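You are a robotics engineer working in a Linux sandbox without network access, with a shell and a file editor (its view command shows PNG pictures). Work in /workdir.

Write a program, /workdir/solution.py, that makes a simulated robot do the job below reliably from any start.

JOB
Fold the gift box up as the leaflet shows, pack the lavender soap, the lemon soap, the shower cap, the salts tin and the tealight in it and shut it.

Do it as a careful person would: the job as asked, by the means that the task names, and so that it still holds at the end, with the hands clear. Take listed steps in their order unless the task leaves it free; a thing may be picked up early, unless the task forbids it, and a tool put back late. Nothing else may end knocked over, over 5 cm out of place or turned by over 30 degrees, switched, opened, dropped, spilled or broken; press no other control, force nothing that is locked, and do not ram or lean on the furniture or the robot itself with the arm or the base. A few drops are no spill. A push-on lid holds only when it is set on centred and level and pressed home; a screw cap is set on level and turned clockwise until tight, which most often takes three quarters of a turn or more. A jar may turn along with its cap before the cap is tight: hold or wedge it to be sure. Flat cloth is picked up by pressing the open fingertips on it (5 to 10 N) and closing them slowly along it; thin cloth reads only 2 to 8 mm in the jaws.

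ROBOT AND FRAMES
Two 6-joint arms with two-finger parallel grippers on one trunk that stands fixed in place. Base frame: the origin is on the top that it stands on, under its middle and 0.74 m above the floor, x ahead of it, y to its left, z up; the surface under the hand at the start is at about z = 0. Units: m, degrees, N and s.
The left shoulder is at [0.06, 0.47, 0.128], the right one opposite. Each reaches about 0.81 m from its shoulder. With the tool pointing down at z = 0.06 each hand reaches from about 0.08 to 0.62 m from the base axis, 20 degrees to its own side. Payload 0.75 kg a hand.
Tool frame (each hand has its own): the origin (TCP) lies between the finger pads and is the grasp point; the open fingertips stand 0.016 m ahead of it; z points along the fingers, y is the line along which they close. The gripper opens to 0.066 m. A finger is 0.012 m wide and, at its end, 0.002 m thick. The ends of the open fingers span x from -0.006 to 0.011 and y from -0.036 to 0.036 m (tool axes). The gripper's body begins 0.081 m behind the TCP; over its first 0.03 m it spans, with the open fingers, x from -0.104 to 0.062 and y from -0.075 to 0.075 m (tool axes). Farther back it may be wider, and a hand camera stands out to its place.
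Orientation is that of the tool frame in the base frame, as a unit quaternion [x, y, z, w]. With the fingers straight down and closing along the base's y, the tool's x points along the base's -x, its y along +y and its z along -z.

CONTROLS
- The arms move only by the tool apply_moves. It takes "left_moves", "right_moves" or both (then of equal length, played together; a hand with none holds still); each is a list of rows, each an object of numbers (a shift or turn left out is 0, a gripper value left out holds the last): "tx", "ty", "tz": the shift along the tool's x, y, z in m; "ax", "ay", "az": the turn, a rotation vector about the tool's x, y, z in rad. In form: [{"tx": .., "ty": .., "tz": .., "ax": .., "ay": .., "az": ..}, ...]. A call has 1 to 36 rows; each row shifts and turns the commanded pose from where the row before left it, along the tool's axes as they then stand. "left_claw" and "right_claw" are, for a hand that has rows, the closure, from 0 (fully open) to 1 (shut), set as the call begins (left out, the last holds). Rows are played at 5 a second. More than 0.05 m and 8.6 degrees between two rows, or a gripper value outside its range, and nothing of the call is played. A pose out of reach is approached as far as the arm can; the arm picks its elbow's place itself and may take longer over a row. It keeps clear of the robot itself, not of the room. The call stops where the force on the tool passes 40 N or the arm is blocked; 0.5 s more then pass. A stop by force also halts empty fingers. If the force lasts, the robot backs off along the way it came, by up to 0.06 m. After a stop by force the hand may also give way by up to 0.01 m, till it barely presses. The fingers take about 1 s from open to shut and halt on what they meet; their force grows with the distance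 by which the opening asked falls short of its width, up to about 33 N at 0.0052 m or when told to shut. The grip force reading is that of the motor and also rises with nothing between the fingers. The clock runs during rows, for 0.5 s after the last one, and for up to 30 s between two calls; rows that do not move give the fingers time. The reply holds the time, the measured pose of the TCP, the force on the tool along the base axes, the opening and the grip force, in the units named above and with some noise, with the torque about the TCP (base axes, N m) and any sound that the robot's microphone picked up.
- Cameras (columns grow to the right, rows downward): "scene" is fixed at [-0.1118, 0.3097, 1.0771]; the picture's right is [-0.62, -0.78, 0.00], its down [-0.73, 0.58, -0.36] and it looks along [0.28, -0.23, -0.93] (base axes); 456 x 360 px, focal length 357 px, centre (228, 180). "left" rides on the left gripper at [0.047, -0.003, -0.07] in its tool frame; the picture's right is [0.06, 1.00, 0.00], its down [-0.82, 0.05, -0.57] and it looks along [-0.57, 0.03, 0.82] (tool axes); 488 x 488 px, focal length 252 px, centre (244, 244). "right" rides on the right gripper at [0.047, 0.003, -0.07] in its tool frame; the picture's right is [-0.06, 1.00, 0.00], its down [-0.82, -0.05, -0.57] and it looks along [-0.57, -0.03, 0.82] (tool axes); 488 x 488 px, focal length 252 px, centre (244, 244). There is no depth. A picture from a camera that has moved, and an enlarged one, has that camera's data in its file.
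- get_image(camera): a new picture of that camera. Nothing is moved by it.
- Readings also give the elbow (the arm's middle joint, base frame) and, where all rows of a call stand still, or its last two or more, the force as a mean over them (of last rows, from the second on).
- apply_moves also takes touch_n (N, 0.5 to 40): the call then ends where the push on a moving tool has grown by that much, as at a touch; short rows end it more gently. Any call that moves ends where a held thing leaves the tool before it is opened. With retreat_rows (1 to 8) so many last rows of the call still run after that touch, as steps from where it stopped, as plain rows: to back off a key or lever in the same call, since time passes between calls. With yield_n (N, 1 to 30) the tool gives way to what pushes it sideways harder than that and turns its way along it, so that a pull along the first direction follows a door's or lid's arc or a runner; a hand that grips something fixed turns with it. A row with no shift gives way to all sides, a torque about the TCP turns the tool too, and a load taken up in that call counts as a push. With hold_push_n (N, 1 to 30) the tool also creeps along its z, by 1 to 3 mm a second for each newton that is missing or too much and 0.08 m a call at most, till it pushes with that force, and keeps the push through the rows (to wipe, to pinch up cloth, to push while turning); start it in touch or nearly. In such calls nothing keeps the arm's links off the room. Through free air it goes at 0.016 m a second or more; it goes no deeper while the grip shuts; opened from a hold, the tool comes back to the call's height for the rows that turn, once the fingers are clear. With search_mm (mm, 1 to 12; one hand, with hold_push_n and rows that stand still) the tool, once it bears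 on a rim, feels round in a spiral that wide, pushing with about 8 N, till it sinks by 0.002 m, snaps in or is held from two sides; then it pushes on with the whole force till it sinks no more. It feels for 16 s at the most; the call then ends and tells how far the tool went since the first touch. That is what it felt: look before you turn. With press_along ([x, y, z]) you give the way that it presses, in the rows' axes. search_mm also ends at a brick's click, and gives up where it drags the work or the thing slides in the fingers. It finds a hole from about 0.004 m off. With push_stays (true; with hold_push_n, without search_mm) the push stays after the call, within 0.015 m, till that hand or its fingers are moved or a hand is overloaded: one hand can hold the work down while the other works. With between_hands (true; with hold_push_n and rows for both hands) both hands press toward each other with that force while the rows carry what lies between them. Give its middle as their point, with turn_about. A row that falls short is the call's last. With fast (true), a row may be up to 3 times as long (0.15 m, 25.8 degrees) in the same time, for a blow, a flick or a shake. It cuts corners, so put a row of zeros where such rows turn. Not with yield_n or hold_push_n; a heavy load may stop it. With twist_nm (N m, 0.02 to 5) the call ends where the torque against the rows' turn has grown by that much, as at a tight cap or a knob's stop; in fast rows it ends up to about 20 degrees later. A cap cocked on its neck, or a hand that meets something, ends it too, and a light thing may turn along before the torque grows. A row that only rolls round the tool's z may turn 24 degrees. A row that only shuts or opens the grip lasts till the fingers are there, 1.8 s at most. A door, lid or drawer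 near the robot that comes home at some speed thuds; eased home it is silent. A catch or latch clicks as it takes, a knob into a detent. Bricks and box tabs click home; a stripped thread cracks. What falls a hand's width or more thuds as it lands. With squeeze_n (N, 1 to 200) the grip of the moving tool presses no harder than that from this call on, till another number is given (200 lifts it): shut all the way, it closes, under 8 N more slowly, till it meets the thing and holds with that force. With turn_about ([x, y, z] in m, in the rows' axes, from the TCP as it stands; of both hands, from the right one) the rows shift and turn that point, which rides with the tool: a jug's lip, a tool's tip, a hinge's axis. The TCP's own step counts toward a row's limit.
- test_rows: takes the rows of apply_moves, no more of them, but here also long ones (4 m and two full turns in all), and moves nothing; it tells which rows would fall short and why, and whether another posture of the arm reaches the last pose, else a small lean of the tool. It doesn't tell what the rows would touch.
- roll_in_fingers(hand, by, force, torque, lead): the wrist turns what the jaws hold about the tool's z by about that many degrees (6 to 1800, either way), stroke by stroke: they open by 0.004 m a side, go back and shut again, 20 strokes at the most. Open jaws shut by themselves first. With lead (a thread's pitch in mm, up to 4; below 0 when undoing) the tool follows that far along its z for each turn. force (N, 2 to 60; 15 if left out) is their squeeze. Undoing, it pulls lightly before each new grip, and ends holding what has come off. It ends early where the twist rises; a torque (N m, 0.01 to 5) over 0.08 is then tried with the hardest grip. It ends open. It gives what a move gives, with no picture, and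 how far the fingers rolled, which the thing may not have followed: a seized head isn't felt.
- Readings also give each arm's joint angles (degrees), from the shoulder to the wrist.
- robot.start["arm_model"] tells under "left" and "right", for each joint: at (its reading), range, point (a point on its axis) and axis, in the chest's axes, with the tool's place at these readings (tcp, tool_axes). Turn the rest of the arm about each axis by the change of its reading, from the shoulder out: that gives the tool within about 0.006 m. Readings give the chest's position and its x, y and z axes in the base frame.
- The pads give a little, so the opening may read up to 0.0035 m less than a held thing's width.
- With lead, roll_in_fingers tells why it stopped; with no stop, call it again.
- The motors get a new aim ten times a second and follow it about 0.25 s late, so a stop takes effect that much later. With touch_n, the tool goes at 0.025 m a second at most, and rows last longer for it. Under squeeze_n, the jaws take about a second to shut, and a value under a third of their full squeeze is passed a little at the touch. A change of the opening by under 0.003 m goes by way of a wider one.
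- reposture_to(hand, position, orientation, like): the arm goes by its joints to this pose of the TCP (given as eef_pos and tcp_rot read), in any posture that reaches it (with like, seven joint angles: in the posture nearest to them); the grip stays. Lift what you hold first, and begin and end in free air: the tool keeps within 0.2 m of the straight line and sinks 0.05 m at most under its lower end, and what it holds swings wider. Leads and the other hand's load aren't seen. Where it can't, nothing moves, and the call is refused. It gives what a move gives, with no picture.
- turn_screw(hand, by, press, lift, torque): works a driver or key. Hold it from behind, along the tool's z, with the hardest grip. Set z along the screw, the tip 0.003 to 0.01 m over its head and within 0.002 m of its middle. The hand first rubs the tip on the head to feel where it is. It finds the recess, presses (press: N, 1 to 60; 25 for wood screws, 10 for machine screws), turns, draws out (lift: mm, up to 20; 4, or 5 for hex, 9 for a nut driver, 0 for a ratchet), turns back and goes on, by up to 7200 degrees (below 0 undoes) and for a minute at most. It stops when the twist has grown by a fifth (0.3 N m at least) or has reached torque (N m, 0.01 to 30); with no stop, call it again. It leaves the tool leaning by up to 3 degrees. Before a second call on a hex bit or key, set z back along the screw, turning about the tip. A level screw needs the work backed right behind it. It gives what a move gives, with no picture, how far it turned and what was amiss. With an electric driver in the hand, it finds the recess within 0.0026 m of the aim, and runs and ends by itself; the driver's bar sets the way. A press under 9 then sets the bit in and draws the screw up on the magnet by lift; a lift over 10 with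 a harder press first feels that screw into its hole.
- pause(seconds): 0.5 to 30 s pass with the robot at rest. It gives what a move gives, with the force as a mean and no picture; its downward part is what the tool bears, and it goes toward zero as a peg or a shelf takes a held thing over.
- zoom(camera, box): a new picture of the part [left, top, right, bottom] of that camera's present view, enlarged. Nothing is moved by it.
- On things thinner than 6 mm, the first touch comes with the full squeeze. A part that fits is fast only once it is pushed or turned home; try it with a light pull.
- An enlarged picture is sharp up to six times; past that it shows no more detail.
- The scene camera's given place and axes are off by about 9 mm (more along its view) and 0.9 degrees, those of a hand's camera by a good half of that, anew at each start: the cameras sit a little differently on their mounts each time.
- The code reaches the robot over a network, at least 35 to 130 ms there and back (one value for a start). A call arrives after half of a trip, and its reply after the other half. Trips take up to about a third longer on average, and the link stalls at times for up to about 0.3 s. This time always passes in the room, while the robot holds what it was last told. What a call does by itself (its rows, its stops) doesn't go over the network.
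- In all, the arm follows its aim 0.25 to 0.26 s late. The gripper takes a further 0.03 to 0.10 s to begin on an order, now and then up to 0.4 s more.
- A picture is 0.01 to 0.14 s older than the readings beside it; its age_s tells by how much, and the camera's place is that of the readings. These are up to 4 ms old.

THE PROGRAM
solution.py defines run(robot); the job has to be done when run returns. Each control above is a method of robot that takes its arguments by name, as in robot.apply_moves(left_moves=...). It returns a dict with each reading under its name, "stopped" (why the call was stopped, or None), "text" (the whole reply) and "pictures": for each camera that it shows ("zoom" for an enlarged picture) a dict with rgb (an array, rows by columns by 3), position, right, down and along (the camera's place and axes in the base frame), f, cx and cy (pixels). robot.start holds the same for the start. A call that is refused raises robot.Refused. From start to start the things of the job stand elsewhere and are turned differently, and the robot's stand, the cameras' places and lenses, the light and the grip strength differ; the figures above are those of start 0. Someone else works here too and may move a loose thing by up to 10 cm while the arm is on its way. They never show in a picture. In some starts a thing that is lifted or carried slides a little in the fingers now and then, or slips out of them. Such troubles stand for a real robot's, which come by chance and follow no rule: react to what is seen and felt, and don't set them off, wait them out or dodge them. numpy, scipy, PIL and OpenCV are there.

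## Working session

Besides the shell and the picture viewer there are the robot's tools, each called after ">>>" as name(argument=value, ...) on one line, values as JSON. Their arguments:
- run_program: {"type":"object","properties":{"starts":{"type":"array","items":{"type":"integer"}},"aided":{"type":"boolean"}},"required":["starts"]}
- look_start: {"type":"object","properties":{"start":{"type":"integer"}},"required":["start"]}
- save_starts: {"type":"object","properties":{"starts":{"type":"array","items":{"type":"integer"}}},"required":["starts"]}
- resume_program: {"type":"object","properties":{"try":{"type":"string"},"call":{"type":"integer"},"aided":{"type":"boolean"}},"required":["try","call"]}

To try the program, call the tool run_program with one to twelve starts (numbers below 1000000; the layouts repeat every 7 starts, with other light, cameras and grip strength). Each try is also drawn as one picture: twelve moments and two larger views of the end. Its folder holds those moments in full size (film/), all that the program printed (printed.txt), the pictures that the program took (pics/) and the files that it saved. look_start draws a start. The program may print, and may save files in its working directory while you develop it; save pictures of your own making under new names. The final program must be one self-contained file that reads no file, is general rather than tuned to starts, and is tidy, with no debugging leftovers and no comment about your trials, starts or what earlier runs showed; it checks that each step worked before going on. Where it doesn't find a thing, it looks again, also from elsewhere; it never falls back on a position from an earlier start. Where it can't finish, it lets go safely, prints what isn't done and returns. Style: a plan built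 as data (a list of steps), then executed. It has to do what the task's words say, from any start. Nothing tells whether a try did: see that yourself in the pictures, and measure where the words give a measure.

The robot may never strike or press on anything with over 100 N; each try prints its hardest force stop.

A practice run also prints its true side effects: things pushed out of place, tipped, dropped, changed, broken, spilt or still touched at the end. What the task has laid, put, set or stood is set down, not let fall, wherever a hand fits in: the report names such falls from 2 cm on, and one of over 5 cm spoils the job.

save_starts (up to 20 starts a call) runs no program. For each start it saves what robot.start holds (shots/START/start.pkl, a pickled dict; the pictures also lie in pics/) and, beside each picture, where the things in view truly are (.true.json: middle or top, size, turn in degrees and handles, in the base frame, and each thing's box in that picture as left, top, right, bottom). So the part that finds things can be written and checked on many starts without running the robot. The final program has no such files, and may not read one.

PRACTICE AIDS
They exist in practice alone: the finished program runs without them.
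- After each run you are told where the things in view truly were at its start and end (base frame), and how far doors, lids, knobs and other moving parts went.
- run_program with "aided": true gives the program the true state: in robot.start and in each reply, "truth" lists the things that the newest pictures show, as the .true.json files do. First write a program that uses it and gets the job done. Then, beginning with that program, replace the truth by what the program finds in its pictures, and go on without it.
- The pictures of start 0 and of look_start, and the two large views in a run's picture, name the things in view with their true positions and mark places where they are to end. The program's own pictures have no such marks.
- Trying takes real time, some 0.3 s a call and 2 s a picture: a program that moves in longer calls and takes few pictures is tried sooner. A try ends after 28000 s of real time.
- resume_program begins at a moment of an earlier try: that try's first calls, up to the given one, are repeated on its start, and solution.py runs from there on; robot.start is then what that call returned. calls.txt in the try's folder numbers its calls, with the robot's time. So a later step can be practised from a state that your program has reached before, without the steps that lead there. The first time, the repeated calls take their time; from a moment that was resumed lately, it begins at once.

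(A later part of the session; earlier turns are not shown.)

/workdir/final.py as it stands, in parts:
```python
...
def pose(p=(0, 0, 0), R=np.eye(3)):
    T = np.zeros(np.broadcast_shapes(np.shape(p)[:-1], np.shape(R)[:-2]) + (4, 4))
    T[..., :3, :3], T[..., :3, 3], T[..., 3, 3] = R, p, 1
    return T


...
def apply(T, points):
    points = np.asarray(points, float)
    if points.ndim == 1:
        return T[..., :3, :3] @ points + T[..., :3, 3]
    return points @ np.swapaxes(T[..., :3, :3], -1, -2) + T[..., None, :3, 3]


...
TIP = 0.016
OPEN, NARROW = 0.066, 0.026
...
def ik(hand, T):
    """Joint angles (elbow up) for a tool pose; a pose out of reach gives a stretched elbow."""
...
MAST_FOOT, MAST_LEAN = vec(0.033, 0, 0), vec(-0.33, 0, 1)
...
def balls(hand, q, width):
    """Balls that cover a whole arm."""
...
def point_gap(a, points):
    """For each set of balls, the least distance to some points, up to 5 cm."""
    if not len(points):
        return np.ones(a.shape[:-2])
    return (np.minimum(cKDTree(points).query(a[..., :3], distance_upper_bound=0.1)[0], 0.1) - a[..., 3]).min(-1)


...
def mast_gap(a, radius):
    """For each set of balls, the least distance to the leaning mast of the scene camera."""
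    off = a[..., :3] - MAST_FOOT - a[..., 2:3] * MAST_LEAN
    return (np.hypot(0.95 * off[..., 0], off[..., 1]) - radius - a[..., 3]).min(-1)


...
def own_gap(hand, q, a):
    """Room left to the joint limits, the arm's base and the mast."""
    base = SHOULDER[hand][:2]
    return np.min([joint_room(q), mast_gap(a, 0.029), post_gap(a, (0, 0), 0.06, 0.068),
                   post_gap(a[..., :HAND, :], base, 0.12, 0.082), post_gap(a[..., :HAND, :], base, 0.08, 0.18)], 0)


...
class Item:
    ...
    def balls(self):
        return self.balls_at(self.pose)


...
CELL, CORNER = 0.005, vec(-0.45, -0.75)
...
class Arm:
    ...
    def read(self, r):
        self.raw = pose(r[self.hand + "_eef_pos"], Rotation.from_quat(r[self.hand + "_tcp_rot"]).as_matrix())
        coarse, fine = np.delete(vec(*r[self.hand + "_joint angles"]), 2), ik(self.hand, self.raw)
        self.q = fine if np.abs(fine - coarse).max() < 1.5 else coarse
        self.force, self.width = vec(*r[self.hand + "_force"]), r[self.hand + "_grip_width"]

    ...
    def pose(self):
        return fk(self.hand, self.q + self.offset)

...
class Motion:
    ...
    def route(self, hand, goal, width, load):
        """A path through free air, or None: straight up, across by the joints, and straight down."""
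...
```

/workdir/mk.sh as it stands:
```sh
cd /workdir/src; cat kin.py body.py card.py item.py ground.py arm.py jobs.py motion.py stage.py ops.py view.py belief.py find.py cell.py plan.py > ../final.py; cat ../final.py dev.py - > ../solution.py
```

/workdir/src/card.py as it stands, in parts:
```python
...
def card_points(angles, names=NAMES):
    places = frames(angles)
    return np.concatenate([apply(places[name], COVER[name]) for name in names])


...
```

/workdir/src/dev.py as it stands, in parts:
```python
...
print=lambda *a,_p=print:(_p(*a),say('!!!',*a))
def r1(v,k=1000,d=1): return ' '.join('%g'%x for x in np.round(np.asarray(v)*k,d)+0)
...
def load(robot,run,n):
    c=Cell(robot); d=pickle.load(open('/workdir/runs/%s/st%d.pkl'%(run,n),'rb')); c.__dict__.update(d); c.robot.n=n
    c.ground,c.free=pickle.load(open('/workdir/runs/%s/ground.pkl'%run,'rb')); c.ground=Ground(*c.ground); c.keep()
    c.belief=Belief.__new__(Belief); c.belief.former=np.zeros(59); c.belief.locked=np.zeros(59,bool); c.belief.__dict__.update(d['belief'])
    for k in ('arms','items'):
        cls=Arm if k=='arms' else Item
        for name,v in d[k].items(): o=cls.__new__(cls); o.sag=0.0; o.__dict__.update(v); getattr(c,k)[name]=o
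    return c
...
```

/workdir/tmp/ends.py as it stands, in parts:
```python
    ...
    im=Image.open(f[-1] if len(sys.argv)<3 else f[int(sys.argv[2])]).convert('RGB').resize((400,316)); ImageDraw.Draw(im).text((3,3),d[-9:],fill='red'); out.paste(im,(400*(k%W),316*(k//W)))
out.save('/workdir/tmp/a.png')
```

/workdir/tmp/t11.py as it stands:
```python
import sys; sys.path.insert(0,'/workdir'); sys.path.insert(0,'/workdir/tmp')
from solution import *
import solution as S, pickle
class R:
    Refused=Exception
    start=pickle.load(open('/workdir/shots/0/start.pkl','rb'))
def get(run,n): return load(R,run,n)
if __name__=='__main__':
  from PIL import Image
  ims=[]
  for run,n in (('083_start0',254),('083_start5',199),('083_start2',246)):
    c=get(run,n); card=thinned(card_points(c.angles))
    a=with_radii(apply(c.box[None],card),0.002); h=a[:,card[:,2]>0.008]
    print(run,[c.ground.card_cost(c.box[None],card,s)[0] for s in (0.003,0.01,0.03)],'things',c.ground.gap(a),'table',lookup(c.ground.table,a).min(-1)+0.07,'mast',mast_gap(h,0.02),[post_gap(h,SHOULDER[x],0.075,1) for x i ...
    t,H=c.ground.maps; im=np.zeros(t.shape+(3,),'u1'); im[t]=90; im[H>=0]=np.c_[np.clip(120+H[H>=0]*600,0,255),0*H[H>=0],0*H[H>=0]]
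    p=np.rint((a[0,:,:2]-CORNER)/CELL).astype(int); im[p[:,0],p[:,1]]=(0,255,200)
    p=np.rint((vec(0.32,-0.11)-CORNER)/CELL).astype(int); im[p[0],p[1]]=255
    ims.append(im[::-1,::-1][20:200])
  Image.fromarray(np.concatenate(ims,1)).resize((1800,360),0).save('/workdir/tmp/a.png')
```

```bash
cd /workdir; cat src/ground.py; grep -n "def map_table" -A45 src/find.py; grep -n "def map_things" -A45 src/find.py
```

```text
# ---------------------------------------------------------------- the table and what stands on it
CELL, CORNER = 0.005, vec(-0.45, -0.75)
GRID = CORNER + CELL * np.stack(np.mgrid[:250, :300], -1)


def lookup(field, points, step=(CELL, CELL, 0.01)):
    n = field.ndim
    index = np.rint((points[..., :n] - np.r_[CORNER, 0][:n]) / step[:n]).astype(int)
    return field[tuple(np.clip(index[..., k], 0, field.shape[k] - 1) for k in range(n))]


def depth(mask):
    """How far each cell lies inside a mask (below 0: outside)."""
    return CELL * (ndimage.distance_transform_edt(mask) - ndimage.distance_transform_edt(~mask))


class Ground:
    """Where the table bears, and the room around things that must not be touched."""

    def __init__(self, table, height):
        self.table = depth(table)
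        solid = height[..., None] >= 0.01 * np.arange(42)
        solid[0, 0, 0] = True
        self.distance = ndimage.distance_transform_edt(~solid, sampling=(CELL, CELL, 0.01)).astype("f4")

    def gap(self, a):
        return (lookup(self.distance, a) - a[..., 3]).min(-1)

    def card_cost(self, boxes, card, slack=0.0, margin=0.0):
        """What each box pose costs: the card keeps off things and on the table, and what is raised off the robot."""
        costs, high = [], card[:, 2] > 0.008
        for chunk in np.array_split(boxes, len(boxes) // 100 + 1):
            a = with_radii(apply(chunk, card), 0.002)
            room = np.minimum(self.gap(a) - margin, lookup(self.table, a).min(-1) + 0.07)
            cost = 20 * np.maximum(-np.min([post_gap(a, *plinth, 0.02) for plinth in PLINTHS], 0), 0)
            if high.any():
                a = a[:, high]
                room = np.min([room, mast_gap(a, 0.02)] + [post_gap(a, SHOULDER[hand], 0.075, 1) for hand in SIGN]
                              + [post_gap(a, xy, radius - 0.008, 0.045) for xy, radius in PLINTHS], 0)
            costs.append(np.where(room > -slack, cost + 100 * np.maximum(0.012 - room, 0), np.inf))
        return np.concatenate(costs)
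121:def map_table(views, middle):
122-    """The table: the plain stretch round a point on it, up to the straight edges beyond which the floor shows."""
123-    plain = share(views, [from_above(view, view.hsv[..., 1]) < 0.16 for view in views])
124-    floor = share(views, [from_above(view, ramp(view.hsv[..., 1], 0.2, 0.24) * (1 - view.teal)) for view in views])
125-    floor = morph(floor > 0.55, cv2.MORPH_OPEN, 13)
126-    labels, _ = ndimage.label(morph(plain > 0.7, cv2.MORPH_OPEN, 7))
127-    near = labels[np.linalg.norm(GRID - middle, axis=-1) < 0.3]
128-    table = ndimage.binary_fill_holes(hull(np.isin(labels, near[near > 0])) & ~floor)
129-    border = table & morph(floor & ~table, cv2.MORPH_DILATE, 5)
130-    for _ in range(4):
131-        ahead = np.rint((GRID[border] - middle) @ COMPASS.T / CELL).astype(int)
132-        votes = np.array([np.bincount(a[a > 0], minlength=300) for a in ahead.T])
133-        way, steps = np.unravel_index(votes.argmax(), votes.shape)
134-        if votes.max() > 45:
135-            beyond = (GRID - middle) @ COMPASS[way] - steps * CELL
136-            table, border = table & (beyond < CELL), border & (beyond < -3 * CELL)
137-    return table
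138-
139-
140-def map_things(views, table, known, middle):
141-    """How high things stand that are not known; a large one is taken to slope back, away from the middle."""
142-    masks, inner = [], ~known & (depth(table) > 0.02)
143-    for view in views:
144-        sharp = cv2.morphologyEx(np.log(view.rgb.min(2) + 20), cv2.MORPH_GRADIENT, disc(3)) > 0.13
145-        marks = from_above(view, np.maximum(sharp, view.teal) * cv2.erode(view.clear, disc(5))) > 0.4
146-        masks.append(morph(marks & inner, cv2.MORPH_CLOSE, 11))
147-    things, traces = (morph((share(views, masks) > least) & inner, cv2.MORPH_OPEN, 5) for least in (0.55, 0.3))
148-    labels, _ = ndimage.label(things)
149-    large = things & (np.bincount(labels.ravel())[labels] > 300)
150-    large = traces & morph(large, cv2.MORPH_DILATE, 61) & (depth(~things | large) > 0.04) | large
151-    groups, count = ndimage.label(morph(large, cv2.MORPH_DILATE, 31))
152-    height = np.where(morph(things, cv2.MORPH_DILATE, 3), 0.05, -1.0)
153-    for k in range(1, count + 1):
154-        cells = morph(hull(large & (groups == k)), cv2.MORPH_DILATE, 3)
155-        ahead = (GRID[cells] - middle) @ COMPASS.T
156-        height[cells] = np.minimum(0.06 + 1.4 * (ahead[:, ahead.min(0).argmax()] - ahead.min(0).max()), 0.3)
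157-    return height
140:def map_things(views, table, known, middle):
141-    """How high things stand that are not known; a large one is taken to slope back, away from the middle."""
142-    masks, inner = [], ~known & (depth(table) > 0.02)
143-    for view in views:
144-        sharp = cv2.morphologyEx(np.log(view.rgb.min(2) + 20), cv2.MORPH_GRADIENT, disc(3)) > 0.13
145-        marks = from_above(view, np.maximum(sharp, view.teal) * cv2.erode(view.clear, disc(5))) > 0.4
146-        masks.append(morph(marks & inner, cv2.MORPH_CLOSE, 11))
147-    things, traces = (morph((share(views, masks) > least) & inner, cv2.MORPH_OPEN, 5) for least in (0.55, 0.3))
148-    labels, _ = ndimage.label(things)
149-    large = things & (np.bincount(labels.ravel())[labels] > 300)
150-    large = traces & morph(large, cv2.MORPH_DILATE, 61) & (depth(~things | large) > 0.04) | large
151-    groups, count = ndimage.label(morph(large, cv2.MORPH_DILATE, 31))
152-    height = np.where(morph(things, cv2.MORPH_DILATE, 3), 0.05, -1.0)
153-    for k in range(1, count + 1):
154-        cells = morph(hull(large & (groups == k)), cv2.MORPH_DILATE, 3)
155-        ahead = (GRID[cells] - middle) @ COMPASS.T
156-        height[cells] = np.minimum(0.06 + 1.4 * (ahead[:, ahead.min(0).argmax()] - ahead.min(0).max()), 0.3)
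157-    return height
```

```bash
cd /workdir; cat > tmp/t21.py <<'E'
import pickle,sys,numpy as np,cv2
sys.path.insert(0,'/workdir')
from final import CORNER,CELL,vec
ims=[]
for run in sys.argv[1:]:
    (t,H),free=pickle.load(open('/workdir/runs/%s/ground.pkl'%run,'rb'))
    im=np.zeros(t.shape+(3,),'u1'); im[t]=90; im[free]=(60,120,60); im[H>=0]=np.c_[0*H[H>=0],0*H[H>=0],np.clip(120+H[H>=0]*600,0,255)]
    for x in np.arange(-0.2,0.81,0.1):
        i=int(round((x-CORNER[0])/CELL))
        if 0<=i<im.shape[0]: im[i,::4]=(255,255,0) if abs(x)<1e-6 or abs(x-0.5)<1e-6 else 200
    im=np.ascontiguousarray(im[::-1,::-1]); cv2.putText(im,run,(4,14),0,.45,(255,0,255),1); ims.append(im)
while len(ims)%4: ims.append(0*ims[0])
cv2.imwrite('/workdir/tmp/a.png',np.vstack([np.hstack(ims[k:k+4]) for k in range(0,len(ims),4)]))
E
python3 tmp/t21.py 087_start19 087_start26 087_start28 087_start30 087_start20 087_start25 087_start29 087_start31
```

```text
(no output)
```

View /workdir/tmp/a.png

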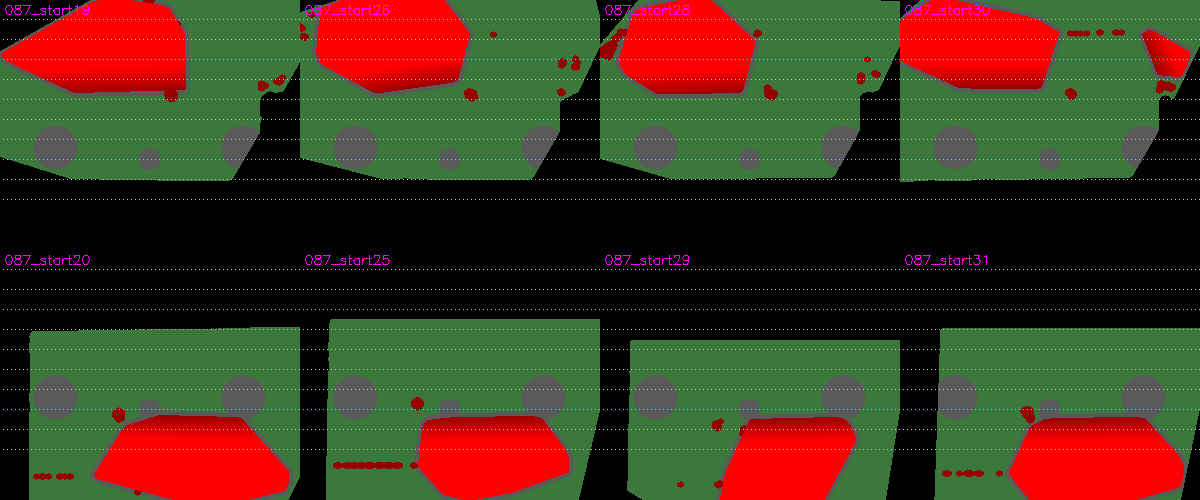

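```bash
cd /workdir; awk '/STEP raise/{f=1} f' runs/087_start26/log.txt | cut -c1-170 | grep -n "" | sed -n '/PART lid raise_lid/,$p' | head -75
```

```text
28:PART lid raise_lid 614 t1414 real1870 right box 200 29 152 e(3 2 -0.2)
29:  615 l t1416 at -34 -32 32 err 1.6 1.3 0.1 F -1 1 1 w0.2     
30:  616 l t1418 at -34 -33 21 err 2.1 0.2 -2.5 F -1 0 4 w0.2 s-0    
31:  617 l t1419 at -34 -33 20 err 2.3 0.1 -2.7 F -3 3 9 w0.2 s-0    
32:  618 r t1422 at 35 300 69 err -0.1 0.4 0.2 F 1 0 -2 w0.0     
33:  618 l t1422 at -34 -34 20 err 2.3 -0.1 -2.8 F -2 0 14 w0.2 s-0    
34:  619 r t1426 at 35 67 190 err 0.1 2.3 4.2 F -1 4 -1 w0.0     
35:  620 l t1428 at 36 -109 65 err 0.5 2.2 -4.2 F -3 -1 0 w0.2 s-0    
36:  621 l t1430 at 35 -110 65 err -0.2 1.1 -3.9 F -1 1 -2 w65.8 s-0    
37: * 622 left x1 0.86 box 200 29 151 e(3 -1 0.2) back=85~10(90.5) lid=20~10(12.9) 1s
38:  623 l t1433 at 36 -110 65 err 0.3 1.1 -3.9 F -3 0 -1 w0.1 s-0    
39:  624 l t1435 at 36 -99 32 err 1.3 1.3 -2.2 F 2 -2 -1 w0.1 s-0    
40:  625 r t1438 at 35 -5 119 err 0.1 1.2 5.5 F -1 2 1 w0.0     
41:  627 r t1447 at 34 246 164 err -1.3 2.2 -2 F -1 -1 -1 w0.0     
42:  628 l t1449 at 37 -109 66 err 2.3 1.7 -3.2 F 0 0 -2 w0.1 s-0    
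43:  629 l t1451 at 35 -109 67 err -0.5 1.9 -2.3 F 0 0 0 w65.9 s-0    
44: * 630 left x1 0.78 box 199 27 151 e(3 -1 0.2) 1s
45:  631 l t1454 at 37 -111 66 err 1 2 -2.6 F -1 -1 0 w0.0 s-0    
46:PEEK lid
47:  632 l t1459 at 124 -440 256 err 0 -2.1 -5.9 F -1 1 -2 w0.0     
48:  635 r t1478 at -84 147 253 err 0 1.9 3.3 F 1 2 -2 w66.0     
49: * 636 right x1 0.95 box 199 30 151 e(3 2 -0.3) back=50~1(46.0) lid=25~2(29.5) 3s
50:RESULT lid 24.9~1.8 29.5 back=50(46.0) OK
51: * 637 scene x1 0.96 box 198 29 151 e(2 1 -0.2) 1s
52:  639 r t1498 at 5 196 107 err 2.2 0 0.1 F 1 1 1 w66.0     
53:  640 l t1504 at 3 -104 72 err 3.1 5 1 F 2 0 0 w0.0     
54: * 642 right x2 0.59 box 198 29 151 e(2 1 -0.4) back=50~3(11.0) lid=25~3(35.5) 3s
55:PART lid tuck_lid 642 t1504 real1951 right box 198 29 151 e(2 1 -0.4)
56:  643 l t1509 at 1 -94 40 err 1.2 3.2 3.2 F 0 0 0 w0.0     
57:  644 r t1511 at 6 170 77 err 3.4 100.2 19.2 F 2 -1 2 w66.0  stopped in row 5 (right hand): the force on the tool passed its limit at 47 N (the readings are from after th
58:!!! raise the back wall and shut the lid: stopped in row 5 (right hand): the force on the tool passed its limit at 47 N (the readings are from after the stop); the comman
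59:  645 l t1513 at -3 -104 111 err 3 5.7 1.6 F 1 0 -2 w0.0     
60:  646 r t1516 at 6 171 150 err -0.3 1.8 3.2 F -1 0 -2 w66.0     
61:PEEK lid
62:  647 l t1522 at 128 -434 260 err 2.2 0.8 -2 F 0 0 0 w0.0     
63:  648 r t1529 at -2 152 281 err -1.9 4.2 5.5 F -1 2 -2 w66.0     
64: * 649 right x1 0.94 box 202 37 150 e(-5 -3 0.0) back=16~2(11.3) flap=67~2(65.6) back ear+=93~2(90.0) wing-=92~1(88.4) 3s
65:RESULT lid 27.4~2.2 30.8 back=16(11.3) back=16(11.3) NOT DONE
66: * 650 scene x1 0.97 box 208 41 150 e(1 1 -0.1) 1s
67:  652 r t1547 at 36 314 170 err 0.6 1.3 -0.2 F 2 0 1 w0.1     
68:  653 l t1551 at -37 -23 65 err -1 10 6.5 F 1 0 0 w0.0     
69: * 654 right x1 0.94 box 210 41 150 e(3 1 0.0) 1s
70:PART lid raise_lid 654 t1551 real1987 right box 210 41 150 e(3 1 0.0)
71:  655 l t1554 at -33 -28 35 err 2.9 5 2.3 F 0 1 1 w0.0     
72:  656 l t1555 at -31 -30 20 err 4.5 3.5 -3.4 F 3 -3 3 w0.0 s-2    
73:  657 l t1556 at -31 -31 20 err 4.9 2.8 -3.2 F 1 0 5 w0.0 s-2    
74:  658 r t1559 at 35 267 113 err -0.2 -0.1 2.3 F 1 0 -2 w0.1     
75:  658 l t1559 at -31 -31 20 err 4.7 3 -3.4 F 2 -1 12 w0.0 s-2    
76:  659 r t1563 at 32 63 189 err -3 -0.9 4 F -1 3 0 w0.1     
77:  660 l t1565 at 37 -107 64 err 2.2 4.5 -6.1 F -3 2 -1 w0.0 s-2    
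78:  661 l t1567 at 37 -108 66 err 1.9 3.3 -3.9 F -1 1 -1 w65.8 s-2    
79: * 662 left x1 0.86 box 210 40 150 e(3 0 -0.1) lid=20~10(59.9) 1s
80:  663 l t1570 at 37 -111 66 err 1.8 2.6 -3.9 F -1 1 -1 w0.2 s-2    
81:  664 l t1572 at 36 -98 30 err 1.4 3.1 -5 F 2 -2 0 w0.2 s-2    
82:  665 r t1574 at 35 -4 206 err -0.8 4.9 92.5 F 1 3 3 w0.1  stopped in row 8 (right hand): the force on the tool passed its limit at 40 N (the readings are from after the 
83:!!! raise the back wall and shut the lid: stopped in row 8 (right hand): the force on the tool passed its limit at 40 N (the readings are from after the stop); the comman
84:  666 l t1576 at 35 -108 92 err 0.5 -1.3 -5.2 F 0 -1 -1 w0.2 s-2    
85:PEEK lid
86:  668 r t1587 at -340 397 262 err -4.5 2.3 -0.5 F -1 -1 0 w0.1     
87:  670 l t1596 at 0 -12 264 err 0 -2.1 1.7 F 1 0 -1 w65.7     
88: * 672 left x2 0.97 box 218 61 145 e(3 1 -0.7) back=30~1() lid=31~2(37.5) back ear-=95~1() 23s
89:RESULT lid 31.1~1.6 37.5 back=30(11.3) NOT DONE
90: * 673 scene x1 0.97 box 218 60 145 e(3 0 -0.9) lid=31~3(37.1) 1s
91:  675 r t1630 at 33 269 211 err -1.8 1.5 1.3 F 0 1 0 w0.1     
92:  676 l t1634 at 40 -29 65 err 0.5 0.1 1.9 F 0 -1 0 w0.0     
93: * 677 right x1 0.82 box 218 61 146 e(3 1 -0.3) lid=31~2(36.6) 1s
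94:PART lid raise_lid 677 t1634 real2086 right box 218 61 146 e(3 1 -0.3)
95:  678 l t1636 at 40 -30 36 err 0.6 -1.4 -1.7 F 2 0 0 w0.0     
96:  679 l t1638 at 40 -30 29 err 0.1 -1.1 1.1 F 0 0 8 w0.0 s2    
97:  680 l t1639 at 40 -30 29 err 0.1 -1.1 1.1 F 2 0 14 w0.0 s2    
98:  681 r t1642 at 35 221 158 err -0.6 -1 4.1 F 0 0 -2 w0.1     
99:  681 l t1642 at 40 -30 29 err 0.1 -1.1 1 F -1 1 18 w0.0 s2    
100:  682 r t1645 at 33 63 190 err -1.7 -1.3 4.7 F 0 -1 1 w0.1     
101:  683 l t1647 at 38 -111 70 err 3.2 -1.8 -1.6 F -1 0 0 w0.0 s2    
102:  684 l t1649 at 35 -110 72 err 0 -1.2 0.1 F 2 0 0 w65.4 s2    
```

```bash
cd /workdir; cat > tmp/t22.py <<'E'
exec(open('tmp/t11.py').read().split('if __name__')[0])
c=get('087_start26',637); d=get('087_start26',639)
A=c.arms['right']; goal=d.arms['right'].aim
print(A.q, d.arms['right'].q, A.width)
true=dict(c.angles,back=46,lid=29.5)
card=apply(c.box,card_points(true)); bel=apply(c.box,card_points(c.angles))
for seed in range(3):
    c.chance=np.random.default_rng(seed)
    path=c.route('right',goal,OPEN,None)
    print(len(path))
    for T in path[::max(1,len(path)//25)]:
        q=ik('right',T); a=balls('right',q,OPEN)
        print(r1(apply(np.linalg.inv(c.box),apply(T,TIP*Z)),d=0),np.round(q),r1([point_gap(a,card),point_gap(a,bel)],d=0))
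    if len(path)>0 and seed==0: break
E
python3 tmp/t22.py; sed -n 633,643p runs/087_start26/calls.txt; grep -n "def card_points" -B22 -A12 src/card.py
```

```text
[ 47.454    1.2777  88.8568  33.1057  97.8873 168.2658] [ 98.4877 -19.4671 141.8766 -46.6067  32.1111 -18.9974] 0.066
36
-87 147 288 [ 47.   2.  80.  34. 105. 173.] 48 46
-82 149 284 [ 49.   1.  81.  32. 103. 166.] 42 40
-77 151 279 [ 51.   0.  83.  30. 102. 159.] 36 35
-73 153 275 [ 52.  -1.  84.  28. 100. 152.] 31 29
-70 156 271 [ 54.  -2.  85.  26.  99. 145.] 27 25
-66 158 267 [ 56.  -3.  86.  24.  97. 138.] 23 20
-63 160 263 [ 57.  -4.  88.  22.  96. 131.] 20 17
-60 162 260 [ 59.  -5.  89.  20.  94. 124.] 19 16
-57 164 257 [ 60.  -6.  90.  18.  93. 117.] 18 15
-55 167 254 [ 62.  -7.  92.  16.  91. 110.] 18 16
-52 169 251 [ 64.  -8.  93.  14.  90. 103.] 16 14
-50 171 248 [65. -9. 94. 12. 88. 96.] 16 14
-48 172 246 [ 67. -10.  95.  10.  87.  89.] 14 12
-46 174 244 [ 69. -11.  97.   8.  85.  82.] 15 13
-45 176 242 [ 70. -12.  98.   6.  84.  75.] 14 12
-43 177 241 [ 72. -13.  99.   4.  82.  68.] 16 15
-41 179 239 [ 73. -14. 101.   2.  80.  61.] 18 17
-39 180 238 [ 75. -15. 102.   1.  79.  54.] 21 20
-37 181 238 [ 77. -16. 103.  -1.  77.  47.] 23 22
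-35 183 237 [ 78. -17. 104.  -3.  76.  40.] 26 25
-33 184 237 [ 80. -18. 106.  -5.  74.  33.] 27 26
-31 185 237 [ 82. -19. 107.  -7.  73.  26.] 30 29
-29 186 237 [ 83. -20. 108.  -9.  71.  19.] 31 30
-26 187 237 [ 85. -21. 110. -11.  70.  11.] 30 29
-23 188 238 [ 86. -22. 111. -13.  68.   4.] 32 30
-20 189 239 [ 88. -23. 112. -15.  67.  -3.] 33 32
-17 190 240 [ 90. -24. 114. -17.  65. -10.] 32 31
-14 191 241 [ 91. -25. 115. -19.  64. -17.] 34 33
-10 192 242 [ 93. -26. 116. -21.  62. -24.] 36 35
-6 193 244 [ 94. -27. 117. -23.  61. -31.] 39 38
-2 195 245 [ 96. -27. 119. -25.  59. -38.] 42 41
3 196 247 [ 98. -28. 120. -27.  58. -45.] 45 44
3 196 227 [ 98. -28. 124. -28.  54. -43.] 30 29
3 196 187 [ 98. -27. 130. -32.  47. -37.] 0 -1
3 196 147 [ 98. -24. 136. -37.  40. -30.] 2 3
3 196 107 [ 98. -20. 142. -45.  33. -20.] 13 15
633 1466.8 s apply_moves
634 1474.6 s apply_moves
635 1478.0 s apply_moves
636 1478.0 s get_image
637 1481.5 s get_image
638 1490.8 s apply_moves
639 1497.8 s apply_moves
640 1504.1 s apply_moves
641 1504.2 s get_image
642 1504.9 s get_image
643 1509.3 s apply_moves
58-
59-
60-def inside(outline, xy):
61-    return np.all([(xy - a) @ normal < 0 for a, _, normal in sides(outline)], 0)
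62-
63-
64-def along_sides(outline, gap):
65-    """Evenly spread points on an outline, each with the direction of its side."""
66-    counts = [round(np.linalg.norm(b - a) / gap) for a, b, _ in sides(outline)]
67-    return [(*(a + (b - a) * (k + 0.5) / n), *unit(b - a)) for (a, b, _), n in zip(sides(outline), counts) for k in range(n)]
68-
69-
70-def make_cover(outline, gap=0.02):
71-    """Points that cover a panel."""
72-    grid = np.mgrid[-0.16:0.16:gap, -0.21:0.37:gap].reshape(2, -1).T
73-    xy = np.r_[np.array(along_sides(outline, 0.015))[:, :2], grid[inside(outline, grid)], outline]
74-    return np.c_[xy, np.full(len(xy), CARD / 2)]
75-
76-
77-COVER = {name: make_cover(PANELS[name][3]) for name in NAMES}
78-
79-
80:def card_points(angles, names=NAMES):
81-    places = frames(angles)
82-    return np.concatenate([apply(places[name], COVER[name]) for name in names])
83-
84-
85-def thinned(points, step=0.02):
86-    """Of the points in each cell of a grid, the one farthest from the box's long axis."""
87-    points = points[np.argsort(-np.abs(points[:, 0]) - 0.3 * np.abs(points[:, 1]))]
88-    cells = np.rint(points / step + (0, 0, 0.1)).astype(int) @ (1, 100, 10000)
89-    return points[np.unique(cells, return_index=True)[1]]
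```

```bash
cd /workdir; awk '/STEP raise/{f=1} f' runs/087_start26/log.txt | cut -c1-200 | sed -n '102,400p' | grep -v "^  [0-9]* [lr] .* s*[-0-9]* *$" | head -90
```

```text
 * 685 left x1 0.91 box 217 60 146 e(2 0 -0.3) back=57~1() lid=58~1(60.1) 4s
!!! raise the back wall and shut the lid: the back wall has not come up
PEEK lid
 * 691 left x1 0.95 box 219 59 146 e(3 0 -0.7) back=12~1(10.9) lid=29~2(30.5) back ear+=95~1(96.3) 4s
RESULT lid 29.0~1.8 30.5 back=12(10.9) NOT DONE
 * 692 scene x1 0.95 box 220 60 146 e(4 1 -0.9) 1s
 * 696 right x1 0.96 box 220 59 147 e(4 0 -0.5) 0s
PART lid raise_lid 696 t1696 real2134 right box 220 59 147 e(4 0 -0.5)
 * 704 left x1 0.89 box 219 59 147 e(3 0 -0.5) back=57~1() lid=57~1(59.2) 4s
!!! raise the back wall and shut the lid: the back wall has not come up
PEEK lid
 * 710 left x1 0.96 box 221 57 148 e(3 1 -0.3) back=9~3() lid=26~4() 3s
PEEK lid
 * 713 right x1 0.97 box 221 57 148 e(3 1 -0.2) 1s
RESULT lid 27.2~1.2 28.3 back=8(7.4) NOT DONE
 * 714 scene x1 0.96 box 221 58 148 e(3 2 -0.0) 1s
 * 717 left x1 0.90 box 221 57 148 e(3 1 -0.1) back=2~1(1.5) lid=24~1(23.9) 0s
SLIDE to 196 50 160
 * 722 scene x1 0.67 box 216 46 154 e(3 1 -0.6) lid=24~1(0.0) 1s
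SLIDE to 180 50 170
 * 724 scene x1 0.72 box 210 52 164 e(3 2 -0.6) lid=24~1(0.0) 2s
SLIDE to 164 50 180
 * 726 scene x1 0.63 box 195 55 172 e(2 2 -0.6) lid=24~1(0.0) 1s
 * 728 left x1 0.76 box 195 55 173 e(2 1 -0.0) lid=24~1(3.3) wing+=102~1(95.3) 1s
 * 732 right x2 0.56 box 191 27 171 e(-2 -27 -2.0) lid=24~1(3.3) 6s
!!! raise the back wall and shut the lid: the box has moved
 * 735 scene x1 0.64 box 191 27 171 e(-2 -27 -1.8) lid=24~3(3.3) 1s
 * 739 right x2 0.60 box 192 27 171 e(-1 -27 -1.8) lid=24~3(3.3) 6s
PART back crease_back 739 t1827 real2265 right box 192 27 171 e(-1 -27 -1.8)
 * 750 right x1 0.86 box 195 28 171 e(2 -26 -1.5) back=38~4(0.1) lid=-49~4(3.3) 2s
PEEK back
 * 755 right x2 0.97 box 195 56 172 e(2 2 -0.8) back=1~1(0.1) lid=3~2(3.4) wing+=97~1(95.3) 22s
RESULT back 0.8~1.3 0.1 lid=3(3.4) NOT DONE
 * 756 scene x1 0.96 box 195 55 172 e(2 1 -0.7) 1s
 * 759 left x1 0.87 box 196 55 172 e(3 1 -0.5) 0s
SLIDE to 172 50 175
 * 764 scene x1 0.96 box 181 49 172 e(3 0 -0.4) 1s
SLIDE to 164 50 180
 * 766 scene x1 0.94 box 175 52 179 e(5 1 -1.1) 1s
SLIDE to 164 50 180
 * 769 left x1 0.85 box 161 51 -180 e(3 1 0.1) 1s
 * 773 right x1 0.87 box 162 52 180 e(4 2 -0.1) 0s
PART back crease_back 773 t1943 real2376 right box 162 52 180 e(4 2 -0.1)
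 * 784 right x1 0.71 box 158 50 -180 e(1 0 0.0) back=13~4(6.3) lid=-4~6() 2s
PEEK back
 * 788 right x1 0.95 box 161 53 179 e(4 3 -0.5) back=6~1(6.3) lid=6~2(4.8) 4s
RESULT back 5.7~1.4 6.3 lid=6(4.8) NOT DONE
 * 789 scene x1 0.97 box 160 51 180 e(3 1 -0.1) 0s
 * 792 right x1 0.81 box 161 51 179 e(4 1 -0.5) wing-=90~0(89.3) 0s
PART back crease_back 792 t1992 real2422 right box 161 51 179 e(4 1 -0.5)
  798 r t2003 at -98 107 120 err -1 21.5 -2 F 2 12 -4 w2.2     w: [0.1535, -0.2161, 0.2711]
right hand out of reach, approached as far as the arm can: row 12 (row 12: joint 5 at its end (1 is at the shoulder); short by 0.006 m and 1.0 degrees)
left joints allow a
  798 l t2003 at 41 -30 22 err 1.1 0.1 -0.5 F -1 4 14 w0.0 s-1    w: [0.1535, -0.2161, 0.2711]
right hand out of reach, approached as far as the arm can: row 12 (row 12: joint 5 at its end (1 is at the shoulder); short by 0.006 m and 1.0 degrees)
left joints allow a
!!! raise the back wall and shut the lid: a pose was out of reach
PEEK back
 * 803 left x1 0.95 box 162 52 -180 e(4 1 -0.6) back=1~2(1.6) lid=2~2(0.3) 4s
RESULT back 0.6~1.6 1.6 lid=2(0.3) NOT DONE
 * 804 scene x1 0.97 box 162 53 -180 e(4 2 -0.6) 0s
 * 807 right x1 0.93 box 163 53 -180 e(5 2 -0.5) 0s
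PART back crease_back 807 t2036 real2460 right box 163 53 -180 e(5 2 -0.5)
 * 818 right x1 0.92 box 161 52 -180 e(3 2 0.3) back=11~3() 2s
PEEK back
 * 822 right x1 0.95 box 162 52 -180 e(4 2 0.1) lid=-5~2(-6.4) 3s
RESULT back 9.8~1.3 10.8 lid=-5(-6.4) NOT DONE
 * 823 scene x1 0.94 box 161 52 -180 e(3 2 0.1) 1s
 * 826 right x1 0.95 box 162 52 -180 e(4 2 0.1) 0s
PART back crease_back 826 t2090 real2506 right box 162 52 -180 e(4 2 0.1)
  832 r t2101 at -100 102 117 err -2.6 20.4 -2.2 F 1 7 -4 w2.0     w: [0.1531, -0.2127, 0.2645]
right hand out of reach, approached as far as the arm can: row 11 (row 11: joint 5 at its end (1 is at the shoulder); short by 0.008 m and 2.0 degrees)
left joints allow a
  832 l t2101 at 39 -31 22 err -0.5 -0.7 -0.6 F 0 -5 10 w0.0 s0    w: [0.1531, -0.2127, 0.2645]
right hand out of reach, approached as far as the arm can: row 11 (row 11: joint 5 at its end (1 is at the shoulder); short by 0.008 m and 2.0 degrees)
left joints allow a
!!! raise the back wall and shut the lid: a pose was out of reach
  835 r t2107 at -96 132 167 err 3.7 -10.3 -19.7 F -3 -9 1 w26.1     w: [0.1478, -0.2439, 0.3139]
right hand out of reach, approached as far as the arm can: row 5 (row 5: joint 5 at its end (1 is at the shoulder); short by 0.014 m and 0.0 degrees)
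right joints allow a 
  836 r t2108 at -91 137 193 err -18.8 7.9 6.2 F -3 -9 4 w26.1     ow: [0.144, -0.2516, 0.3276]
right hand out of reach, approached as far as the arm can: row 2 (row 2: joint 5 at its end (1 is at the shoulder); short by 0.011 m and 0.0 degrees)
right joints allow a 
  837 r t2108 at -91 138 194 err 38.1 64.5 7.4 F 0 1 -3 w26.1     w: [0.1389, -0.2538, 0.3299]
right hand out of reach, approached as far as the arm can: row 1 (row 1: joint 5 at its end (1 is at the shoulder); short by 0.015 m and 1.0 degrees)
right joints allow a 
PEEK back
 * 840 left x1 0.94 box 164 53 -179 e(4 2 -0.6) back=6~1(7.9) 3s
RESULT back 6.1~1.4 7.9 lid=-8(-6.4) NOT DONE
 * 841 scene x1 0.96 box 163 53 -178 e(3 2 -0.4) 1s
```

```bash
cd /workdir; grep -B14 -A12 "no free way" runs/087_start20/log.txt | cut -c1-160; grep -B6 -A3 "stopped in row" runs/087_start31/log.txt | cut -c1-200
```

```text
  524 r t1224 at 41 -92 54 err 5.6 7.4 19.2 F -5 -15 26 w0.2 s0    
  525 l t1227 at 33 -7 116 err -2.1 -0.4 2.3 F 1 -1 1 w0.0     
  527 l t1236 at 34 245 164 err -1.1 1.3 -2.6 F 0 -1 -1 w0.0     
  528 r t1238 at 32 -109 69 err -2.7 1.9 0.3 F 0 0 -1 w0.2 s0    
  529 r t1240 at 35 -109 70 err -0.3 1.6 0.9 F 0 0 -2 w65.4 s0    
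 * 530 right x1 0.87 box 190 -52 -2 e(0 -1 1.7) lid=33~10(27.9) 1s
  531 r t1243 at 31 -102 72 err -0.7 1.6 1.2 F 2 0 1 w0.0 s0    
PEEK lid
  532 l t1249 at 91 526 261 err 0.2 0 -1.4 F -1 0 -2 w0.0     
  533 r t1253 at -1 59 253 err -0.7 -1.8 1.1 F 0 -2 -1 w66.0     
 * 534 right x1 0.95 box 192 -53 -2 e(2 -2 1.7) back=40~1(40.8) lid=29~1(27.9) 5s
RESULT lid 29.0~1.3 27.9 back=40(40.8) OK
 * 535 scene x1 0.95 box 191 -54 -3 e(1 -3 1.3) 1s
  536 r t1265 at 133 -412 258 err 3 -1.9 -4.5 F 1 1 2 w66.0     
!!! raise the back wall and shut the lid: no free way for the left hand
 * 537 scene x1 0.97 box 191 -53 -3 e(1 -2 1.4) 1s
!!! raise the back wall and shut the lid: no free way for the left hand
 * 538 scene x1 0.96 box 191 -53 -3 e(1 -2 1.4) 0s
  539 l t1274 at 2 208 99 err -1.4 -1.2 1.2 F 1 0 2 w66.0     
  540 r t1279 at 0 -110 69 err 0.4 1.4 -0.2 F 0 1 1 w0.2     
 * 541 left x1 0.95 box 192 -53 -3 e(2 -2 1.4) 0s
PART lid tuck_lid 541 t1279 real1646 left box 192 -53 -3 e(2 -2 1.4)
  542 r t1282 at 0 -99 33 err 0.5 0.6 -1 F 0 -1 0 w0.2     
  543 l t1286 at 4 68 59 err 0.9 -1.6 1.4 F 0 6 2 w66.0     
  544 r t1288 at 0 -141 131 err 0.3 -1.9 -2.6 F 0 1 -3 w0.2     
  545 r t1289 at 2 -139 135 err 1.8 0.1 0.7 F 0 0 -1 w65.5     
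 * 546 right x1 0.93 box 193 -54 -3 e(3 -1 1.3) back=92~1(90.5) lid=60~1(61.1) 0s
  547 r t1292 at 1 -137 135 err 1.6 -0.1 0.2 F 0 1 -1 w0.0     
  548 r t1294 at -2 -85 120 err -1.8 -2.6 -4.5 F -1 -2 -2 w0.0     
  203 l t525 at -441 242 29 err 1 1.2 -1.8 F 0 1 0 w48.8     
  204 l t527 at -441 243 7 err 0.9 1.7 1.6 F 1 4 9 w48.8 s2    
  205 l t528 at -442 239 6 err -0.2 -2 0.7 F -1 0 -1 w59.7 s2    
  206 l t531 at -443 241 73 err -0.7 0.2 2.2 F 0 -1 -1 w59.7 s2    
 * sees True 0.95 sal(10 3 0 0)
  208 r t535 at 0 0 36 err 0.3 -0.2 -1.7 F 0 2 -1 w0.1     
  209 l t538 at -203 149 153 err -203.4 -80.8 117.6 F 9 -1 0 w10.2  stopped in row 11 (left hand): the force on the tool passed its limit at 44 N (the readings are from after the stop) (hand on the ro
!!! stand the front wall up and roll it over: stopped in row 11 (left hand): the force on the tool passed its limit at 44 N (the readings are from after the stop) (hand on the robot's body); the comma
  210 r t541 at -3 1 112 err -3.9 0.9 5.4 F 0 -1 -2 w0.1     
 * 211 scene x1 0.97 box 186 -142 -23 e(7 0 -0.7) 1s
  212 r t561 at -4 1 41 err -3.7 0.5 3.4 F 0 1 0 w0.1     
--
GRASP lemon soap left to 242 -23
  411 l t972 at -298 237 64 err 5.5 6.2 -1.4 F 0 0 0 w65.8     
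 * sees True 1.00 lem(10 1 0 -1)
  413 l t974 at -305 232 32 err -0.9 1.6 -3 F 1 1 0 w65.8     
  414 l t976 at -306 233 6 err -1.5 2.1 0.6 F -1 1 0 w65.8 s3    
  415 l t978 at -306 232 5 err -1.1 1.2 -0.5 F 0 1 -2 w41.3 s3    
  416 l t984 at -240 121 91 err -287.7 79.5 17.5 F -2 21 4 w41.3  stopped in row 25 (left hand): the force on the tool passed its limit at 50 N (the readings are from after the stop) (hand on the robo
  417 l t986 at -236 121 90 err 3.7 -0.1 -0.5 F -9 20 6 w41.3     
  418 l t990 at -292 227 63 err 11.6 -3.4 -7.3 F 0 -2 -1 w41.3     
  419 l t992 at -296 226 27 err 8.6 -4.5 -3.5 F -1 0 0 w41.3     
  420 l t994 at -296 227 5 err 8.4 -3.5 -0.2 F -1 2 1 w41.3 s3    
  421 l t995 at -296 227 6 err 7.8 -2.7 0.7 F 0 -1 0 w52.4 s3    
  422 l t997 at -295 225 71 err 8.8 -5 1.5 F 0 0 -2 w52.4 s3    
!!! pack the five items: stopped in row 25 (left hand): the force on the tool passed its limit at 50 N (the readings are from after the stop) (hand on the robot's body); the commanded pose is now the 
  423 l t1000 at -296 226 141 err 8.3 -3.9 1.1 F 0 -2 -1 w52.4 s3    
 * 424 scene x1 0.97 box 186 -50 -15 e(9 -2 -0.2) 1s
PART lemon soap pack 424 t1000 real1347  box 186 -50 -15 e(9 -2 -0.2)
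```

```bash
cd /workdir; cat > tmp/t23.py <<'E'
exec(open('tmp/t11.py').read().split('if __name__')[0])
import glob,re
for f in sorted(glob.glob('runs/08[3-9]*/log.txt')):
    for line in open(f):
        m=re.match(r"  (\d+) ([lr]) .*robot's body",line)
        if m:
            run=f.split('/')[1]; n=int(m[1]); h='left' if m[2]=='l' else 'right'
            c=get(run,n); A=c.arms[h]
            a=balls(h,A.q+A.offset,A.width); b=balls(h,A.q,A.width)
            off=a[:,:3]-MAST_FOOT-a[:,2:3]*MAST_LEAN; d=np.hypot(.95*off[:,0],off[:,1])-a[:,3]
            print(run,n,h,'true',r1(mast_gap(a,0.029)),'felt',r1(mast_gap(b,0.029)),'own',r1(own_gap(h,A.q,b)),r1(own_gap(h,A.q,a)),'ball',d.argmin(),np.round(A.offset,1),r1(A.pose[:3,3],d=0),np.round(A.pose[:3,0],2))
            print('   mast in tool',r1(apply(np.linalg.inv(A.pose),MAST_FOOT+a[d.argmin(),2]*MAST_LEAN),d=0))
E
python3 tmp/t23.py; grep -c "stopped in" runs/08[5-7]*/log.txt | grep -v ":0"
```

```text
runs/085_start13/log.txt:2
runs/086_start19/log.txt:2
runs/086_start20/log.txt:4
runs/086_start21/log.txt:6
runs/086_start26/log.txt:10
runs/087_start19/log.txt:32
runs/087_start26/log.txt:4
runs/087_start31/log.txt:4Traceback (most recent call last):
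  File "/workdir/tmp/t23.py", line 11, in <module>
    print(run,n,h,'true',r1(mast_gap(a,0.029)),'felt',r1(mast_gap(b,0.029)),'own',r1(own_gap(h,A.q,b)),r1(own_gap(h,A.q,a)),'ball',d.argmin(),np.round(A.offset,1),r1(A.pose[:3,3],d=0),np.round(A.pose[:3,0],2))
                         ~~^^^^^^^^^^^^^^^^^^^
  File "/workdir/solution.py", line 2590, in r1
    def r1(v,k=1000,d=1): return ' '.join('%g'%x for x in np.round(np.asarray(v)*k,d)+0)
                                                          ~~~~~~~~~~~~~~~~~~~~~~~~~~~^~
TypeError: 'numpy.float64' object is not iterable
```

```bash
cd /workdir; sed -i 's/np.round(np.asarray(v)\*k,d)+0/np.round(np.atleast_1d(v)*k,d)+0/' src/dev.py; sh mk.sh </dev/null; sed -i 's/08\[3-9\]/08[0-9]/' tmp/t23.py; python3 tmp/t23.py; grep -h "stopped in" runs/08[5-7]*/log.txt | grep -v '!!!' | sed 's/(the readings.*stop)//;s/the commanded.*//' | grep -v "\-52[0-9] 4" | cut -c1-220
```

```text
087_start31 209 left true -3 felt 1.9 own 1.9 -3 ball 13 [ 0.2  0.3 -0.1  0.7 -2.9 -1.1] 56 74 169 [0.88 0.48 0.01]
   mast in tool -134 8 -111
087_start31 416 left true -7.5 felt -1.2 own -1.2 -7.5 ball 13 [ 0.2  0.4 -0.2  0.7 -2.9 -1. ] -14 130 107 [0.09 0.99 0.04]
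   mast in tool -127 -12 -112
  342 l t795 at -273 386 47 err 101.3 -39.2 -22.8 F -1 -3 1 w13.0 stopped in row 8 (left hand): the held thing left the tool; 
  126 r t337 at -310 284 49 err 111.6 -10 -20.7 F 1 -3 0 w11.9 stopped in row 11 (right hand): the held thing left the tool; 
  529 l t1208 at 2 185 149 err -1.3 -12 43.5 F 0 2 3 w66.0 stopped in row 23 (left hand): the force on the tool passed its limit at 41 N ; 
  535 l t1224 at 45 235 26 err 7.1 166.3 -32.2 F 1 -3 3 w64.7 stopped in row 5 (left hand): the force on the tool passed its limit at 52 N ; 
  29 r t98 at -119 38 2 err 2 0.1 -1.2 F 0 3 1 w66.2 stopped in row 5 (left hand): the force on the tool passed its limit at 41 N ; 
  29 l t98 at 43 22 5 err -1.4 -3 2 F 0 0 -1 w0.0 stopped in row 5 (left hand): the force on the tool passed its limit at 41 N ; 
  355 r t875 at -109 214 3 err -0.7 -0.3 -0.1 F 1 3 0 w66.1 stopped in row 4 (left hand): the force on the tool passed its limit at 42 N ; 
  355 l t875 at 44 209 5 err -1.4 -1.1 1.6 F -1 5 2 w0.1 stopped in row 4 (left hand): the force on the tool passed its limit at 42 N ; 
  416 r t1010 at -197 138 71 err -242.9 96.5 -1.6 F -4 -6 0 w11.6 stopped in row 9 (right hand): the held thing left the tool; 
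  575 l t1309 at -113 106 18 err 103.2 611 -245.8 F 2 -5 0 w0.0 stopped in row 7 (left hand): the arm was blocked (hand on something outside); 
  699 r t1656 at -46 42 74 err -1.2 -0.1 1.1 F 0 0 0 w10.1 stopped in row 7 (right hand): the held thing left the tool; 
  712 r t1677 at -192 135 68 err -238.1 94.3 -5 F 4 2 -1 w10.8 stopped in row 12 (right hand): the held thing left the tool; 
  779 r t1832 at -312 274 118 err 1 -155.1 47.8 F -1 -2 5 w41.4 stopped in row 24 (right hand): the force on the tool passed its limit at 46 N ; 
  644 r t1511 at 6 170 77 err 3.4 100.2 19.2 F 2 -1 2 w66.0  stopped in row 5 (right hand): the force on the tool passed its limit at 47 N ; 
  665 r t1574 at 35 -4 206 err -0.8 4.9 92.5 F 1 3 3 w0.1  stopped in row 8 (right hand): the force on the tool passed its limit at 40 N ; 
  209 l t538 at -203 149 153 err -203.4 -80.8 117.6 F 9 -1 0 w10.2  stopped in row 11 (left hand): the force on the tool passed its limit at 44 N  (hand on the robot's body); 
  416 l t984 at -240 121 91 err -287.7 79.5 17.5 F -2 21 4 w41.3  stopped in row 25 (left hand): the force on the tool passed its limit at 50 N  (hand on the robot's body); 
```

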